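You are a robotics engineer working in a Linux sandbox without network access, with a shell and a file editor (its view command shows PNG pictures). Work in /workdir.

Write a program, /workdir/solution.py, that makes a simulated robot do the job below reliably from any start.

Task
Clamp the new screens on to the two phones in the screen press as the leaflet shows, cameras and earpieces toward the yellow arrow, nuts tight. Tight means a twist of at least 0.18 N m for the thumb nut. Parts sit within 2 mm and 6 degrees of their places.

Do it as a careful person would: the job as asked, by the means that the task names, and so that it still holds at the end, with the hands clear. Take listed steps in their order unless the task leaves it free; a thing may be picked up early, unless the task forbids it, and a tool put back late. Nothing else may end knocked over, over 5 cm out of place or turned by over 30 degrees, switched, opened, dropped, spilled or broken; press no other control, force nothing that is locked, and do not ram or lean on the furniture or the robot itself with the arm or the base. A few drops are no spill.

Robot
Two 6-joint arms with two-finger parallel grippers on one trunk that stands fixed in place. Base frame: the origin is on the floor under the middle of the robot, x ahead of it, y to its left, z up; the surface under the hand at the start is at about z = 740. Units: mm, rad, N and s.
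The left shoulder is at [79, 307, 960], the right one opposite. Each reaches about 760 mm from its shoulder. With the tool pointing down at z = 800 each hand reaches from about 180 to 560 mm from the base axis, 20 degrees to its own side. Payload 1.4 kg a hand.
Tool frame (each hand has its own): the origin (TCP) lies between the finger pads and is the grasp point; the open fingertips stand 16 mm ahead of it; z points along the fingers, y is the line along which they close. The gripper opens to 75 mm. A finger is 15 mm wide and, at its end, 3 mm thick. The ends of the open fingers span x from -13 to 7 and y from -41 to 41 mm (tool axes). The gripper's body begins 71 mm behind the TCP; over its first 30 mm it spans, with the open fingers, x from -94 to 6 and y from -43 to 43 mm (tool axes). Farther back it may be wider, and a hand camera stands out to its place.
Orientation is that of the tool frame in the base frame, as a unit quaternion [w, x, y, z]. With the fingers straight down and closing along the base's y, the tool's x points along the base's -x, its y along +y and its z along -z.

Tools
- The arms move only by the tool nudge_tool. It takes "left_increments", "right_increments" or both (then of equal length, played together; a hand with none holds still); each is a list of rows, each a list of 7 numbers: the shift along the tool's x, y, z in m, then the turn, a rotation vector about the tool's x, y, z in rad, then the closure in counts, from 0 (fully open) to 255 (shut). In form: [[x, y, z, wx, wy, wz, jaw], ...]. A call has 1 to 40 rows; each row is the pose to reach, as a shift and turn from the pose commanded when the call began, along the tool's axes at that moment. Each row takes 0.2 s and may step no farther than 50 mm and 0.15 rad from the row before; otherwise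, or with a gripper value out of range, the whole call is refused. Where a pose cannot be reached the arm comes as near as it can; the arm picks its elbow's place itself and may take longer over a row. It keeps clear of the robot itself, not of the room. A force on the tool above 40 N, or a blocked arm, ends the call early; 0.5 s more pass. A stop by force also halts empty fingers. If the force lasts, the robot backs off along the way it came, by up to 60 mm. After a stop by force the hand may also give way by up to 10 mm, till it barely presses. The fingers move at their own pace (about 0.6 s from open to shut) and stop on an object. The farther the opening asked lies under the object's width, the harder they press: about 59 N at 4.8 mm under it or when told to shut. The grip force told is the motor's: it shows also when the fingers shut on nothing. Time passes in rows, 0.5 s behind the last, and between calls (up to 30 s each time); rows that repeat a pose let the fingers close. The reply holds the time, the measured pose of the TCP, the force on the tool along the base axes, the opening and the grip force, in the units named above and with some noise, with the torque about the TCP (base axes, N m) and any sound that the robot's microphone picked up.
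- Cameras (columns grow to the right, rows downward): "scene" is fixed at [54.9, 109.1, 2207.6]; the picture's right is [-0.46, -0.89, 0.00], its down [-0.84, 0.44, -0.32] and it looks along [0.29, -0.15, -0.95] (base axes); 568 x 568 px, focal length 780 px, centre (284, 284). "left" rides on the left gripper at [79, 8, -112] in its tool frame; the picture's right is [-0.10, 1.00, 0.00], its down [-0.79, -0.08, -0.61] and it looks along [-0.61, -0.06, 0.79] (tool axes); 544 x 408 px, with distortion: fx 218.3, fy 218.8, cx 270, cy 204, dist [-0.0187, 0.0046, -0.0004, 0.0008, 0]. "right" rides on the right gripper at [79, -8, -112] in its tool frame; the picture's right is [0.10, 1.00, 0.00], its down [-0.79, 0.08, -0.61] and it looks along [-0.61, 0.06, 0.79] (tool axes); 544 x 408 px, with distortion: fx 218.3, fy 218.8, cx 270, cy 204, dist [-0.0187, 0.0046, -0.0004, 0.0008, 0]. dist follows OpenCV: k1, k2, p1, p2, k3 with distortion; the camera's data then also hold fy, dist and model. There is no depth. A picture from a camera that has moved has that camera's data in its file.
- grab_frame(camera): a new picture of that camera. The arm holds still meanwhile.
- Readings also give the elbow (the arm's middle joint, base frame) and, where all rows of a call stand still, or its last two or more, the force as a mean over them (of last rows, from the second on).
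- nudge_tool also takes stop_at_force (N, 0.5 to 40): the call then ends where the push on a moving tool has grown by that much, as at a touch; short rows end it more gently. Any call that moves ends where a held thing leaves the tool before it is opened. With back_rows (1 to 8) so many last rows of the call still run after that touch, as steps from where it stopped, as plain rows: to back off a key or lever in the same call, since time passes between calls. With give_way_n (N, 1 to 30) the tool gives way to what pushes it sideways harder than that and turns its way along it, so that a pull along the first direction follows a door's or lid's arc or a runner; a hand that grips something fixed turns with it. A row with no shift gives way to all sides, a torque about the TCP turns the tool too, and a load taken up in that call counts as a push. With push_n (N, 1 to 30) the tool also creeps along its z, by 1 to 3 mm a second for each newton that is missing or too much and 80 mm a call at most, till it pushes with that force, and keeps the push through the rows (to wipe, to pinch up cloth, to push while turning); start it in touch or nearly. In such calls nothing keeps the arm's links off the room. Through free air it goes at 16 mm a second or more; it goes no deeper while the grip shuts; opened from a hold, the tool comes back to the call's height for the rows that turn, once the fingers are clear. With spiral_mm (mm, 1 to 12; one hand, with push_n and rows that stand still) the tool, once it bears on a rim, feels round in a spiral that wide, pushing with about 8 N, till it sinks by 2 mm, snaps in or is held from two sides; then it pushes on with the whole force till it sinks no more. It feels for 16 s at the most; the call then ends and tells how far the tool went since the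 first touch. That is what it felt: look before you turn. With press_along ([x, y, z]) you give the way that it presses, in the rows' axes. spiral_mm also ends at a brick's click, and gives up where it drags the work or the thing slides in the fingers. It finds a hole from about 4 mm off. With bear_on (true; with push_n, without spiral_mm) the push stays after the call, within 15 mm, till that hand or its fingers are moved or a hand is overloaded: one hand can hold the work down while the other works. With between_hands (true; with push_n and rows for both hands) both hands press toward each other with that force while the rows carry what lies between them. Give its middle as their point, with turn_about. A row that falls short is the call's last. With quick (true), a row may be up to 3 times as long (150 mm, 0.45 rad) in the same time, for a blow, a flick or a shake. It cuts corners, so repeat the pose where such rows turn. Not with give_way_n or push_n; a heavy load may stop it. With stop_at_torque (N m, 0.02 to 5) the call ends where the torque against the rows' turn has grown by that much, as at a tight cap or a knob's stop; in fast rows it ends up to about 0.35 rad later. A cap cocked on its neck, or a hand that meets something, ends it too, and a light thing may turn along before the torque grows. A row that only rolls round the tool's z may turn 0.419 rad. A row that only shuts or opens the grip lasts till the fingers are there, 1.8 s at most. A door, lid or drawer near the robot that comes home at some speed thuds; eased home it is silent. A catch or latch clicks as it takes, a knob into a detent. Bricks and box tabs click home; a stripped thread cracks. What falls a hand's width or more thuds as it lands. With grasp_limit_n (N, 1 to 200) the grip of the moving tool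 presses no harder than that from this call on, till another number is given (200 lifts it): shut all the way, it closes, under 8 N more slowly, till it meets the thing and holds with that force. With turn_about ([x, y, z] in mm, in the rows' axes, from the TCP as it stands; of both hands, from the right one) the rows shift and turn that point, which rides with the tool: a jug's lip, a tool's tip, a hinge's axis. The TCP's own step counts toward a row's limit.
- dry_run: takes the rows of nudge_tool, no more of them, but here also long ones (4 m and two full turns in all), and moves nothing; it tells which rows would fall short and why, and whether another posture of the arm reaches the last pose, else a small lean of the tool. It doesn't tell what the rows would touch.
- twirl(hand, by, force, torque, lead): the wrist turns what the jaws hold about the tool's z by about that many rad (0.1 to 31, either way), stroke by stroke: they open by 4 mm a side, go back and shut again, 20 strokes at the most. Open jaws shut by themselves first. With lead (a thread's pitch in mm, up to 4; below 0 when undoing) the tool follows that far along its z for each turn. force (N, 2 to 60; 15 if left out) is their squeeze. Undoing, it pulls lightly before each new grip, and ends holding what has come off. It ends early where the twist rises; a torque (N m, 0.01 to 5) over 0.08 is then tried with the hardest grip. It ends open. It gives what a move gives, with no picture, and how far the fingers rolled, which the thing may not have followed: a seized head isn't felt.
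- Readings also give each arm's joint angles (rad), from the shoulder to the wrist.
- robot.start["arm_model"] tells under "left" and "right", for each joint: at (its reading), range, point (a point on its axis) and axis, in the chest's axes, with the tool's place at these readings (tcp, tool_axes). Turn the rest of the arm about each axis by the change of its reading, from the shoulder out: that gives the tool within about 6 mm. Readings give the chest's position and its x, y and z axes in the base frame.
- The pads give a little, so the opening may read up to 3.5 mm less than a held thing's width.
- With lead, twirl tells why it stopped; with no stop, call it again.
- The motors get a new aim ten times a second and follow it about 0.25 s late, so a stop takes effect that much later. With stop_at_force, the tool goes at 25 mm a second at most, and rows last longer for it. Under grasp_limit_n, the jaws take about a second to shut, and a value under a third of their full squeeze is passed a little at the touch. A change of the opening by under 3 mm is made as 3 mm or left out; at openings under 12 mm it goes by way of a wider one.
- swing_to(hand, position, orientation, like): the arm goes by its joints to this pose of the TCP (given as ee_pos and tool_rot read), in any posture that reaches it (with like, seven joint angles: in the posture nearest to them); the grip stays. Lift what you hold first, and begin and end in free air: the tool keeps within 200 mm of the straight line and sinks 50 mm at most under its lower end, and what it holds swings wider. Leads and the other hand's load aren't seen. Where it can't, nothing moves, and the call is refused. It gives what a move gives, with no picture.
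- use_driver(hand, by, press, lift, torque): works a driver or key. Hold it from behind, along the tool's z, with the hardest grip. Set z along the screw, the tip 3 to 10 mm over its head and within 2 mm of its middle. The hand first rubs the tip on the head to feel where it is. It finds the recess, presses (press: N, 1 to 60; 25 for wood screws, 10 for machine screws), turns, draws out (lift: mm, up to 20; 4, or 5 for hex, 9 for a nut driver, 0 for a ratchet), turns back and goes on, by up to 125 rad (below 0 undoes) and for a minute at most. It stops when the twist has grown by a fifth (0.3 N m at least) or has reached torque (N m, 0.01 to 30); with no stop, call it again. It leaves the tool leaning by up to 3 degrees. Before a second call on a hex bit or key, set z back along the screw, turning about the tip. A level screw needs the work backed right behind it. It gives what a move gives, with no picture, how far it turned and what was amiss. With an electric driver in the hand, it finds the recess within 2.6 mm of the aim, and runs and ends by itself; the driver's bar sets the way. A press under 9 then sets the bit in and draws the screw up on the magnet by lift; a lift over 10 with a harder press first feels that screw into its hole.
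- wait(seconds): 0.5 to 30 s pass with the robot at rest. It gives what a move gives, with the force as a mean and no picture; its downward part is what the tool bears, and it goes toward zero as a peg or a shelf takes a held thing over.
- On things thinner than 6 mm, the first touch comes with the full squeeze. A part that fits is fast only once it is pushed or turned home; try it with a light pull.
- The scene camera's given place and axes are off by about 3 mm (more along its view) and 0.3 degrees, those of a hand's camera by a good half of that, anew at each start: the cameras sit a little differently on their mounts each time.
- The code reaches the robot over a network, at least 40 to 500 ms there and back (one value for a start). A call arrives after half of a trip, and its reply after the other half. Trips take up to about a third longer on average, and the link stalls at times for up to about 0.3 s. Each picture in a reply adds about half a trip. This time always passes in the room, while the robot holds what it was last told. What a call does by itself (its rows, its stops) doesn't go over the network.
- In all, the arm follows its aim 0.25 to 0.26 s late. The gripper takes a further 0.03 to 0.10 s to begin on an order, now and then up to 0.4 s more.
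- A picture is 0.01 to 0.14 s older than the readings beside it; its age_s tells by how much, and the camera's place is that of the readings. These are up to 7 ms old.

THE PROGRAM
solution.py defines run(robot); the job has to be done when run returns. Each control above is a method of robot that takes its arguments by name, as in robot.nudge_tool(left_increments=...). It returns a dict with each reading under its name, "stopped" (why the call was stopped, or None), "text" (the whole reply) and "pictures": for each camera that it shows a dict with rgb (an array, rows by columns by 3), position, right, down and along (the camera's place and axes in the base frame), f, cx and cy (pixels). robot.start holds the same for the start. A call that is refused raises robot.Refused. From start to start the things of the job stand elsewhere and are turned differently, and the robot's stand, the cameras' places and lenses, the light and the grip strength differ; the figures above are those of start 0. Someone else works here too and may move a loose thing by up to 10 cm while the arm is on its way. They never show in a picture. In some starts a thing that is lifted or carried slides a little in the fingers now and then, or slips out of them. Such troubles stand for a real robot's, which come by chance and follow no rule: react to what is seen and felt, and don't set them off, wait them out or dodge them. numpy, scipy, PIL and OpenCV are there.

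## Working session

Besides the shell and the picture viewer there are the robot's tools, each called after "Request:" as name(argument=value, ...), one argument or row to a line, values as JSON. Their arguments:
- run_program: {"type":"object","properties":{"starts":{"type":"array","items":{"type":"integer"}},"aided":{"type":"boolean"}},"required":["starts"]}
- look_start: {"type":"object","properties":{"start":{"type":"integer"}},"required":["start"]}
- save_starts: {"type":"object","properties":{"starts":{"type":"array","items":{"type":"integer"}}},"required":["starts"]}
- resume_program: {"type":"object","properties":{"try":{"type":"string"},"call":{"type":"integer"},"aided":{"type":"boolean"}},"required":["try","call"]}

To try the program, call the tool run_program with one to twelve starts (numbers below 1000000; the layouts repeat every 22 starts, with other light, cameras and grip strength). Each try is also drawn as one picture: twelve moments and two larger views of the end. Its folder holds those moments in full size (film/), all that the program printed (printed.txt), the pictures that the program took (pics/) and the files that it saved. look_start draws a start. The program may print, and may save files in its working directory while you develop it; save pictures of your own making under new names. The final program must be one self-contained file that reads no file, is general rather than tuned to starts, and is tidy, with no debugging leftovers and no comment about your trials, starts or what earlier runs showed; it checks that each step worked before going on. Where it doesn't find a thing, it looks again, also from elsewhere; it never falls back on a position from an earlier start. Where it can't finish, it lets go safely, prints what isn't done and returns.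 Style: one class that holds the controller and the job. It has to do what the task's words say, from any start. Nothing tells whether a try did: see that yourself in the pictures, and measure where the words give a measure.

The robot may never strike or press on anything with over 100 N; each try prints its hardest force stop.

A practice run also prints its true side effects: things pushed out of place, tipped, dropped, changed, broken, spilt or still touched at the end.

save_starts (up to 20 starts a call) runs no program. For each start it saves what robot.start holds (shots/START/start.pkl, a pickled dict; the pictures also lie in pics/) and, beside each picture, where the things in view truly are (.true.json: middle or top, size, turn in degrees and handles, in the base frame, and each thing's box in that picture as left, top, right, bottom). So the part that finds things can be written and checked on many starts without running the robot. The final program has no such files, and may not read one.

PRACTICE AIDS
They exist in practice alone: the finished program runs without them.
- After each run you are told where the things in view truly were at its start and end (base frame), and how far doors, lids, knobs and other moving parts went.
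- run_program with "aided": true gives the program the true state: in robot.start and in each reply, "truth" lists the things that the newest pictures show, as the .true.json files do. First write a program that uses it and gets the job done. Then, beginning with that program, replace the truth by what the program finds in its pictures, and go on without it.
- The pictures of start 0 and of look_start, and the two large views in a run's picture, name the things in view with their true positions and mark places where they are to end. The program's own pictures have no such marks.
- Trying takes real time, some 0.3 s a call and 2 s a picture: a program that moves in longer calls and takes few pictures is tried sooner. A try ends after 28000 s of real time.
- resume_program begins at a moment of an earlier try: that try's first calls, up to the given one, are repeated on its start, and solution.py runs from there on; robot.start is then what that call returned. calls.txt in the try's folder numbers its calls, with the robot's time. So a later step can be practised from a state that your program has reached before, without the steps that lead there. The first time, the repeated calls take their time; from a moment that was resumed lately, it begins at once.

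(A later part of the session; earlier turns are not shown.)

```bash
cd /workdir && cat mkfinal.py && python3 mkfinal.py && wc -l solution.py && awk 'length>120' solution.py | wc -l && python3 -c "import ast;ast.parse(open('solution.py').read())" && sed -n 1,420p solution.py
```

```text
import glob, re
text = ''.join(open(f).read() for f in sorted(glob.glob('src/[a-f]_*.py')))
text = re.sub(r'\n    def (debug|trace_servo)\(self, \*a\):\n        pass\n', '', text)
text = text.replace('''            except RuntimeError as error:
                self.debug("HITCH", error)
''', '''            except RuntimeError:
''')
text = re.sub(r'^ *self\.(debug|trace_servo)\(.*\n', '', text, flags=re.M)
text = text.rstrip('\n') + '\n\n\ndef run(robot):\n    ScreenPressJob(robot).run()\n'
assert 'debug' not in text and 'trace_servo' not in text
open('solution.py', 'w').write(text)
compile(text, 'solution.py', 'exec')
print(len(text.splitlines()), 'lines')
1807 lines
1807 solution.py
37
"""Clamps new screens on to two phones in a screen press.

The arms' readings are off by degrees, so the hand cameras do the measuring: outlines of
the parts are fitted to the pictures, and one Kalman filter joins the fits into a map of
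the parts and a model of each arm's errors. Units are mm, rad and N. Poses are 4 x 4
matrices; a part's x runs along it toward the arrow, and z = 0 is its underside.
"""
import itertools
from functools import partial
from types import SimpleNamespace

import cv2
import numpy as np
from numpy.linalg import inv, norm, solve
from scipy.optimize import linear_sum_assignment
from scipy.spatial.transform import Rotation

DEG = np.pi / 180
ORIGIN = (0, 0, 0)

# The press.
PLATE_TOP, BRACKET_TOP, POST_TOP, POST_X, BAY_Y = 14.0, 35.0, 62.7, 80.0, 46.0
RISER, BAR_TOP, THREAD_TOP, PITCH = 11.0, 48.3, 54.3, 1.0

# Colours as limits on log(red / green), log(blue / green) and brightness.
WOOD = np.array([140.0, 110.0, 76.0])
COLOURS = {
    "red": ((0.6, -0.5, 5), (9, 0.5, 999)),
    "blue": ((-9, 0.28, 5), (-0.22, 9, 999)),
    "green": ((-9, -0.8, 5), (-0.25, 0.08, 999)),
    "board": ((-9, -0.8, 5), (-0.01, 0.2, 110)),
    "cream": ((-0.08, -0.62, 50), (0.25, -0.06, 999)),
    "yellow": ((-0.05, -9, 5), (0.6, -0.56, 999)),
    "slate": ((-0.2, -0.17, 18), (0.13, 0.25, 110)),
    "black": ((-0.26, -0.22, 0), (0.2, 0.38, 75)),
    "grey": ((-0.13, -0.18, 40), (0.12, 0.2, 999)),
    "white": ((-0.13, -0.15, 70), (0.12, 0.2, 999)),
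    "wood": ((0.12, -0.62, 40), (0.4, -0.2, 999)),
}


def frame(shift=(0, 0, 0), turn=(0, 0, 0)):
    pose = np.eye(4)
    pose[:3, :3] = cv2.Rodrigues(np.array(turn, float))[0]
    pose[:3, 3] = shift
    return pose


def unpack(step):
    return frame(step[:3], step[3:])


def pack(pose):
    return np.r_[pose[:3, 3], Rotation.from_matrix(pose[:3, :3]).as_rotvec()]


def spin(angle):
    return frame(turn=(0, 0, angle))


def raised(pose, height):
    return frame((0, 0, height)) @ pose


def heading(pose):
    return np.arctan2(pose[1, 0], pose[0, 0])


def is_upright(pose):
    return pose[2, 2] > 0.75


def apply(pose, points):
    return np.asarray(points) @ pose[:3, :3].T + pose[:3, 3]


def adjoint(pose):
    """Takes a small motion in the pose's own axes to the axes of its parent."""
    matrix = np.zeros((6, 6))
    matrix[:3, :3] = matrix[3:, 3:] = pose[:3, :3]
    matrix[:3, 3:] = np.cross(pose[:3, 3], pose[:3, :3].T).T
    return matrix


def spread(x, y, z, roll, pitch, yaw):
    """Six lengths and angles, the angles given in degrees."""
    return np.array([x, y, z, roll * DEG, pitch * DEG, yaw * DEG])


# The arm: where each joint sits on the link before it, and its axis.
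LINKS = [((0, 0, 0), 2), ((20, 0, 0), 1), ((0, 0, 264), 1), ((245, 0, 60), 1), ((74, 0, 0), 2), ((0, 0, 0), 0)]
FLANGE = frame((166.3, 0, -44), (0, np.pi / 2, 0))
UPPER_ARM, FOREARM, STRAIGHT = 264.0, np.hypot(245, 60), np.arctan2(60, 245) - np.pi / 2


def forward(shoulder, joints):
    """The tool's pose, and the motion that each joint gives (columns, base frame)."""
    pose, origins, axes = frame(shoulder), [], []
    for (shift, axis), angle in zip(LINKS, joints):
        pose = pose @ frame(shift, np.eye(3)[axis] * angle)
        origins.append(pose[:3, 3])
        axes.append(pose[:3, axis])
    return pose @ FLANGE, np.c_[np.cross(origins, axes), axes].T


def inverse(shoulder, pose):
    """Joint angles for a tool pose; the elbow comes out straight where it is too far."""
    wrist = (pose @ inv(FLANGE))[:3, 3] - shoulder
    swing = np.arctan2(wrist[1], wrist[0])
    hand = spin(-swing) @ pose
    side, pitch = np.arcsin(np.clip(hand[1, 2], -1, 1)), np.arctan2(-hand[2, 2], hand[0, 2])
    out, up = norm(wrist[:2]) - 20 - 74 * np.cos(pitch), wrist[2] + 74 * np.sin(pitch)
    bend = np.arccos(np.clip((out**2 + up**2 - UPPER_ARM**2 - FOREARM**2) / (2 * UPPER_ARM * FOREARM), -1, 1))
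    lift = np.arctan2(out, up) - np.arctan2(FOREARM * np.sin(bend), UPPER_ARM + FOREARM * np.cos(bend))
    elbow = bend + STRAIGHT
    rest = spin(-side) @ frame(turn=(0, -pitch, 0)) @ hand
    return np.array([swing, lift, elbow, pitch - lift - elbow, side, np.arctan2(rest[2, 1], rest[1, 1])])


def hand_pose(point, yaw=0.0, lean=0.0):
    """Fingers down, then leaning so that they point forward, then turned about the vertical."""
    return frame(point, (0, 0, yaw)) @ frame(turn=(0, np.pi - lean, 0))


def closure(opening):
    """The gripper's count for an opening."""
    return int(round(255 * (1 - min(opening, 75) / 75)))


def box(x0, x1, y0, y1):
    (x0, x1), (y0, y1) = sorted((x0, x1)), sorted((y0, y1))
    return np.array([[x0, y0], [x1, y0], [x1, y1], [x0, y1]], float)


def rounded(half_x, half_y, radius):
    corners = np.repeat([(1, 1), (-1, 1), (-1, -1), (1, -1)], 5, axis=0) * [half_x - radius, half_y - radius]
    angles = (np.arange(4)[:, None] + np.linspace(0, 1, 5)).ravel() * np.pi / 2
    return corners + radius * np.c_[np.cos(angles), np.sin(angles)]


def disc(x, y, radius, sides=12):
    angles = np.arange(sides) * 2 * np.pi / sides
    return (x, y) + radius / np.cos(np.pi / sides) * np.c_[np.cos(angles), np.sin(angles)]


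def prism(outline, bottom, top, colour=None, hole=False, noise=1.0):
    """A convex piece of a part, with points along its upper edge. Without a colour it only hides others."""
    points, along = [], []
    corners = outline[::-1] if hole else outline
    for start, side in zip(corners, np.roll(corners, -1, 0) - corners):
        count = max(1, round(norm(side) ** 0.75 / 1.5))
        points += [(*(start + side * (i + 0.5) / count), top) for i in range(count)]
        along += [(*(side / norm(side)), 0)] * count
    return SimpleNamespace(outline=outline, bottom=bottom, top=top, colour=colour, hole=hole, noise=noise,
                           points=np.array(points), along=np.array(along),
                           corners=np.array([(x, y, z) for x, y in outline for z in (bottom, top)]))


def contours(piece, eye):
    """Points and directions of a piece's rim toward the eye, of its other rim, and of the lines where its walls turn away."""
    other = piece.points - (0, 0, piece.top - piece.bottom)
    way = 1 if 2 * eye[2] > piece.top + piece.bottom else -1
    sides = np.roll(piece.outline, -1, 0) - piece.outline
    facing = ((eye[:2] - piece.outline) * sides[:, ::-1]) @ (1, -1) > 0
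    lines = np.reshape([(*piece.outline[i], z, 0, 0, -1 if facing[i] else 1)
                        for i in np.flatnonzero(facing != np.roll(facing, 1))
                        for z in np.arange(piece.bottom + 1.5, piece.top - 1, 1.6)], (-1, 6))
    return np.vstack([*(piece.points, other)[::way], lines[:, :3]]), np.vstack([way * piece.along] * 2 + [lines[:, 3:]])


def mark(outline, height, colour, noise=1.0):
    return prism(outline, height, height, colour, noise=noise)


def holes(places, radius, height, colour):
    return [prism(disc(x, 0, radius), height, height, colour, hole=True) for x in places]


def press_shape():
    paint = PLATE_TOP + 0.2
    return [prism(box(-99.9, 99.9, -89.7, 89.7), 0, PLATE_TOP - 0.5, "slate"),
            mark(box(-65, 65, 31, 61), paint, "blue"),
            mark(box(-65, 65, -61, -31), paint, "red"),
            mark(np.array([[70.3, -13.1], [92.5, 0], [70.3, 13.1]]), paint, "yellow"),
            *[prism(disc(x, y, 3), PLATE_TOP, POST_TOP) for x in (POST_X, -POST_X) for y in (BAY_Y, -BAY_Y)]]


def mould_shape(colour):
    pieces = [prism(rounded(92.1, 18, 5), 0, 8, colour), *holes((POST_X, -POST_X), 3.5, 8, colour)]
    for x, y in itertools.product((1, -1), repeat=2):
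        pieces += [prism(box(45.5 * x, 63.5 * x, 18 * y, 32.5 * y), 0, 8),
                   prism(box(45.5 * x, 63.5 * x, 29.8 * y, 32.5 * y), 8, 21, colour),
                   prism(box(60.8 * x, 63.5 * x, 14.5 * y, 32.5 * y), 8, 21, colour)]
    return pieces


def phone_shape(colour):
    return [prism(rounded(59, 28, 6.5), 0, 6.4), mark(rounded(58.2, 27.1, 6), 6.45, "cream", 1.2),
            mark(rounded(56.2, 25.1, 4), 6.5, "board", 1.2), mark(box(-42.6, 24.6, -23, 23), 6.5, colour, 1.2),
            mark(box(29.3, 50.6, -2.5, 20), 6.5, "white")]


def screen_shape(colour):
    display = [mark(box(-53.7, 47.7, -25.05, 25.05), 2.7, "black")] if colour == "white" else []
    return [prism(rounded(59, 28, 6.7), 0.6, 2.7, colour), *display]


def pad_shape():
    return [prism(rounded(59, 28, 7), 0, 7.2, "green")]


def bar_shape():
    return [prism(rounded(92, 15, 5), 0, 10, "grey"), *holes((POST_X, -POST_X), 3.5, 10, "grey")]


def nut_shape():
    return [prism(disc(0, 0, 13.65, 32), 4.8, 16, "yellow"), prism(disc(0, 0, 6.7), 0, 4.8, "yellow"),
            *holes((0,), 3.3, 16, "yellow"), *holes((0,), 3.3, 0, "yellow")]


# The block under each phone and screen, and its share of the mat; both are made higher, so that no finger is set on them.
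TRAY = [prism(box(-48, 48, -16, 16), 0, RISER + 3.7), prism(box(-78, 78, -46, 46), 0, 3 + 3.7)]

# A finger's corners in the tool frame (y outward from its pad), and the lines that outline it.
FINGER = np.array([(7, 0, 16), (7, 2.8, 16), (7.1, 7.6, -11.3), (6.9, 23.3, -48.1), (15.6, 17.6, -62),
                   (-7.3, 0, 14.5), (-36, 0, -27), (15, 0, -70)])
FINGER_LINES = [(1, 2, 8), (2, 3, 16), (3, 4, 5), (6, 5, 16)]
RACK = np.array([(26.8, -30, -74.1), (26.8, 30, -74.1)])


def lattice(low, high, pitch):
    axes = [np.linspace(a, b, int(np.ceil((b - a) / pitch)) + 1) for a, b in zip(low, high)]
    return np.array(list(itertools.product(*axes)))


# Points that fill a finger, and the rest of the hand with its camera.
FINGER_POINTS = np.vstack([lattice((-7.3 - 0.68 * (16 - z), 0, z), (7, np.interp(-z, (-16, 11, 48), (2.8, 7.6, 23)), z), 6)
                           for z in (16, 12, 8, 3, -3, -11, -20, -30, -40, -50, -60)])
CAMERA = (79, 0, -112)
BODY_POINTS = np.vstack([lattice((-94, -46, -101), (10, 46, -71), 12), lattice((-84, -40, -200), (-4, 40, -101), 25),
                         lattice((0, -12, -124), (65, 12, -108), 10),
                         apply(frame(CAMERA, (0, -0.66, 0)), lattice((-14, -22, -19), (14, 22, 9), 10))])
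SIGHT_LINE = np.linspace((0, 0, 14), CAMERA, 30)

# The platform that the arms stand on.
PLATFORM = np.array([(-80, -440, 780), (168, 440, 853)])
PLATFORM_POINTS = lattice(PLATFORM[0], PLATFORM[1] + 3, 20)


def box_distance(points, low, high):
    beyond = np.maximum(low - points, points - high)
    return norm(np.maximum(beyond, 0), axis=1) + np.minimum(beyond.max(1), 0)


def eased(rows):
    """Shares of a move, row by row, that starts and ends gently."""
    return (1 - np.cos(np.linspace(0, np.pi, int(np.ceil(rows)) + 1)[1:])) / 2


def blend(start, end, share):
    step = pack(inv(start) @ end)
    return start @ unpack(share * step)


def project(picture, points):
    """Pixels of points given in the camera's frame."""
    x, y = np.moveaxis(points[..., :2] / np.maximum(points[..., 2:], 5), -1, 0)
    k1, k2, p1, p2, k3 = picture.get("dist", np.zeros(5))
    r = np.minimum(x * x + y * y, 4)
    bulge = 1 + r * (k1 + r * (k2 + r * k3)) + 2 * np.clip(p1 * y + p2 * x, -0.01, 0.01)
    return np.stack([picture["f"] * (x * bulge + p2 * r) + picture["cx"] - 0.5,
                     picture.get("fy", picture["f"]) * (y * bulge + p1 * r) + picture["cy"] - 0.5], -1)


def sample(image, pixels, how=cv2.INTER_LINEAR):
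    pixels = pixels.astype(np.float32)
    if pixels.ndim == 2:
        return sample(image, pixels[None], how)[0]
    return cv2.remap(image, pixels[..., 0], pixels[..., 1], how)


def limits(colour):
    bounds = np.array(COLOURS[colour], np.float32)
    bounds[:, 2] = np.log(bounds[:, 2] + 2) / 4
    return bounds


def belongs(tints, bounds):
    """How surely (0 to 1) each tint lies within a colour's limits."""
    margin = np.minimum(tints - bounds[..., 0, :], bounds[..., 1, :] - tints)
    return np.clip(0.5 + np.minimum(np.minimum(margin[..., 0], margin[..., 1]), margin[..., 2]) / 0.1, 0, 1)


def contrast(inner, outer):
    step = norm(inner - outer, axis=-1)
    return step / (step + 0.12 * norm(inner + outer, axis=-1) + 0.005)


def fill(image, pixels, value):
    cv2.fillPoly(image, [np.round(pixels * 8).astype(np.int32)], value, shift=3)


def hull(pixels):
    return cv2.convexHull(pixels.astype(np.float32))[:, 0]


def select(edges, chosen):
    return SimpleNamespace(**{name: values[chosen] for name, values in vars(edges).items()})


class ScreenPressJob:
    """Finds the parts, drives both arms and stacks the two bays of the press."""

    ARM_ERROR = spread(1.5, 1.5, 1.5, 0.3, 0.3, 0.3)
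    TABLE_SLACK = spread(4, 4, 0.3, 0.2, 0.2, 3)
    GRIP_SLACK, FREE_SLACK = spread(0.4, 0.15, 2.5, 1, 4, 0.25), spread(2, 2, 2.5, 4, 4, 2)
    FRICTION = np.array([4, 14, 5, 7, 8, 7]) * 1e-3
    SIDESTEP = np.array([9, 0, 0, 0, -22, 20]) * 1e-3
    STIFFNESS = np.array([80, 80, 80, 10, 10, 10]) * 1e3
    JOINT_LOW = np.array([-1.5, -1.4, STRAIGHT + 0.3, -1.46, -1.46, -1.98])
    JOINT_HIGH = np.array([1.5, 1.9, 1.41, 1.46, 1.46, 1.98])
    CRUISE = 85.0
    TIP_HEIGHT = {"mould": 1.5, "phone": -0.5, "screen": -0.3, "pad": 1.3, "bar": 2.0, "nut": 5.0}
    SQUEEZE = {"mould": 40, "phone": 18, "screen": 10, "pad": 12, "bar": 45, "nut": 25}
    # How a dropped part may lie: its roll in degrees, and in how many directions that is tried.
    TUMBLES = {"mould": ((15, 2), (40, 2), (65, 2), (90, 2), (180, 1)), "bar": ((20, 2), (45, 2), (90, 1)),
               "nut": ((32, 8), (90, 12), (180, 1))}
    NUT_SQUEEZE, NUT_TORQUE = 50, 0.38
    MOST_LEAN = {"mould": 35, "phone": 40, "screen": 40, "pad": 40, "bar": 35, "nut": 35}

    def __init__(self, robot):
        self.robot, self.reply = robot, robot.start
        self.nodes, self.cov = [], np.zeros((0, 0))
        self.floor = self.add_node(None, np.eye(4), np.zeros(6))
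        self.table = self.add_node(self.floor, frame((0, 0, 740)), spread(0, 0, 7, 0.1, 0.1, 0))
        self.arms, self.things, self.fixtures, self.spots = [], [], [], []
        self.wall, self.berth = -380.0, 5.0
        self.add_arm("right", -1)
        self.add_arm("left", 1)
        self.press = self.add_thing("press", press_shape())
        self.phones = [self.add_thing("phone", phone_shape(c), c, RISER) for c in ("blue", "red")]
        self.moulds = [self.add_thing("mould", mould_shape(c), c) for c in ("blue", "red")]
        self.pads = [self.add_thing("pad", pad_shape()) for _ in range(2)]
        white_screen, self.black_screen = [self.add_thing("screen", screen_shape(c), c, RISER) for c in ("white", "black")]
        self.screens = [self.black_screen, white_screen]
        self.bars = [self.add_thing("bar", bar_shape()) for _ in range(2)]
        self.nuts = [self.add_thing("nut", nut_shape()) for _ in range(4)]

    # The map: a tree of frames whose errors share one covariance.

    def add_states(self, sigmas):
        first = len(self.cov)
        self.cov = np.pad(self.cov, (0, len(sigmas)))
        self.cov[first:, first:] = np.diag(np.square(sigmas))
        return slice(first, len(self.cov))

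    def add_node(self, parent, local, sigmas, arm=None):
        node = SimpleNamespace(number=len(self.nodes), parent=parent, local=local, arm=arm, kind=None,
                               states=self.add_states(sigmas))
        self.nodes.append(node)
        return node

    def add_arm(self, name, side):
        """An arm with unknown errors, which add up to a few mm only in front of its shoulder."""
        arm = SimpleNamespace(name=name, side=side, shoulder=np.array([60, 300 * side, 960.0]),
                              errors=np.zeros(12), sag=np.zeros(6), gains=None, held=None, jaw=0,
                              anchored=False, parked=False, surveyed=False)
        arm.states = self.add_states(np.array([0.8, 1, 1, 3, 3, 3, 0, 0.7, 0.7, 2.5, 2.5, 2.5]) * DEG)
        arm.command = self.read_pose(arm)
        arm.mounts = [inv(arm.command) @ self.camera_pose(self.reply["pictures"][name])]
        arm.foot = self.add_node(self.floor, frame(arm.shoulder), spread(15, 15, 15, 0.3, 0.3, 0))
        arm.tool = self.add_node(arm.foot, np.eye(4), self.ARM_ERROR, arm)
        arm.camera = self.add_node(arm.tool, arm.mounts[0], spread(1.8, 1.8, 2.5, 0.15, 0.15, 0.15))
        arm.joints = inverse(ORIGIN, hand_pose((290, 0, -80)))
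        self.arms.append(arm)
        self.fuse(arm.tool, self.floor, np.diag([1, 1, 1, 0, 0, 0]) / 2.5**2, np.zeros(6))
        self.note_joints(arm, inverse(arm.shoulder, arm.command))

    def add_thing(self, kind, pieces, colour="", rest=0.0):
        thing = self.add_node(self.table, np.eye(4), np.zeros(6))
        vars(thing).update(kind=kind, name=f"{colour} {kind}".strip(), pieces=pieces, rest=rest,
                           size=np.r_[2 * pieces[0].outline.max(0), pieces[0].top], middle=pieces[0].corners.mean(0),
                           corners=np.vstack([piece.corners for piece in pieces]), last=None, stances=[],
                           found=False, known=False, tumbled=False, done=False, tight=False)
        self.things.append(thing)
        return thing

    def add_tray(self, thing):
        """Maps what a phone or screen lies on."""
        for piece in TRAY:
            fixture = self.add_node(thing, frame((0, 0, -RISER)), np.zeros(6))
            vars(fixture).update(pieces=[piece], size=np.ptp(piece.corners, axis=0), corners=piece.corners, found=True)
            self.attach(fixture, self.table)
            self.fixtures.append(fixture)

    def read_pose(self, arm):
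        w, x, y, z = self.reply[f"{arm.name}_tool_rot"]
        return frame(self.reply[f"{arm.name}_ee_pos"], Rotation.from_quat([x, y, z, w]).as_rotvec())

    def opening(self, arm):
        return self.reply[f"{arm.name}_gripper_width"]

    @staticmethod
    def camera_pose(picture):
        axes = np.array([picture["right"], picture["down"], picture["along"]]).T
        return frame(picture["position"], Rotation.from_matrix(axes).as_rotvec())

    @staticmethod
    def error_terms(arm, joints):
        """How an arm's offsets and its give under its own weight add to its joint angles."""
        pose, motions = forward(arm.shoulder, joints)
        centre = apply(pose, (-44, 0, -130))
        drop = -(motions[2] + np.cross(motions[3:].T, centre)[:, 2]) / 300
        return np.c_[np.eye(6), np.diag(drop - [0, 1, 1, 0, 0, 0])]

    def locate(self, node):
        """A frame's pose in the base frame, and how each state moves it."""
        if node.parent is not None:
            base, jacobian = self.locate(node.parent)
        else:
```

```bash
cd /workdir && cp -r src src_053 && sed -n '/    # The nuts/,$p' solution.py | head -230; grep -n '^    # ' solution.py
```

```text
325:    # How a dropped part may lie: its roll in degrees, and in how many directions that is tried.
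349:    # The map: a tree of frames whose errors share one covariance.
474:    # Seeing.
883:    # Moving. A step that goes wrong raises RuntimeError, and the part is tried again.
1077:    # Finding the parts.
1139:    # Planning a grip.
1364:    # Handling a part.
1590:    # Running the nuts down.
1671:    # The job.
```

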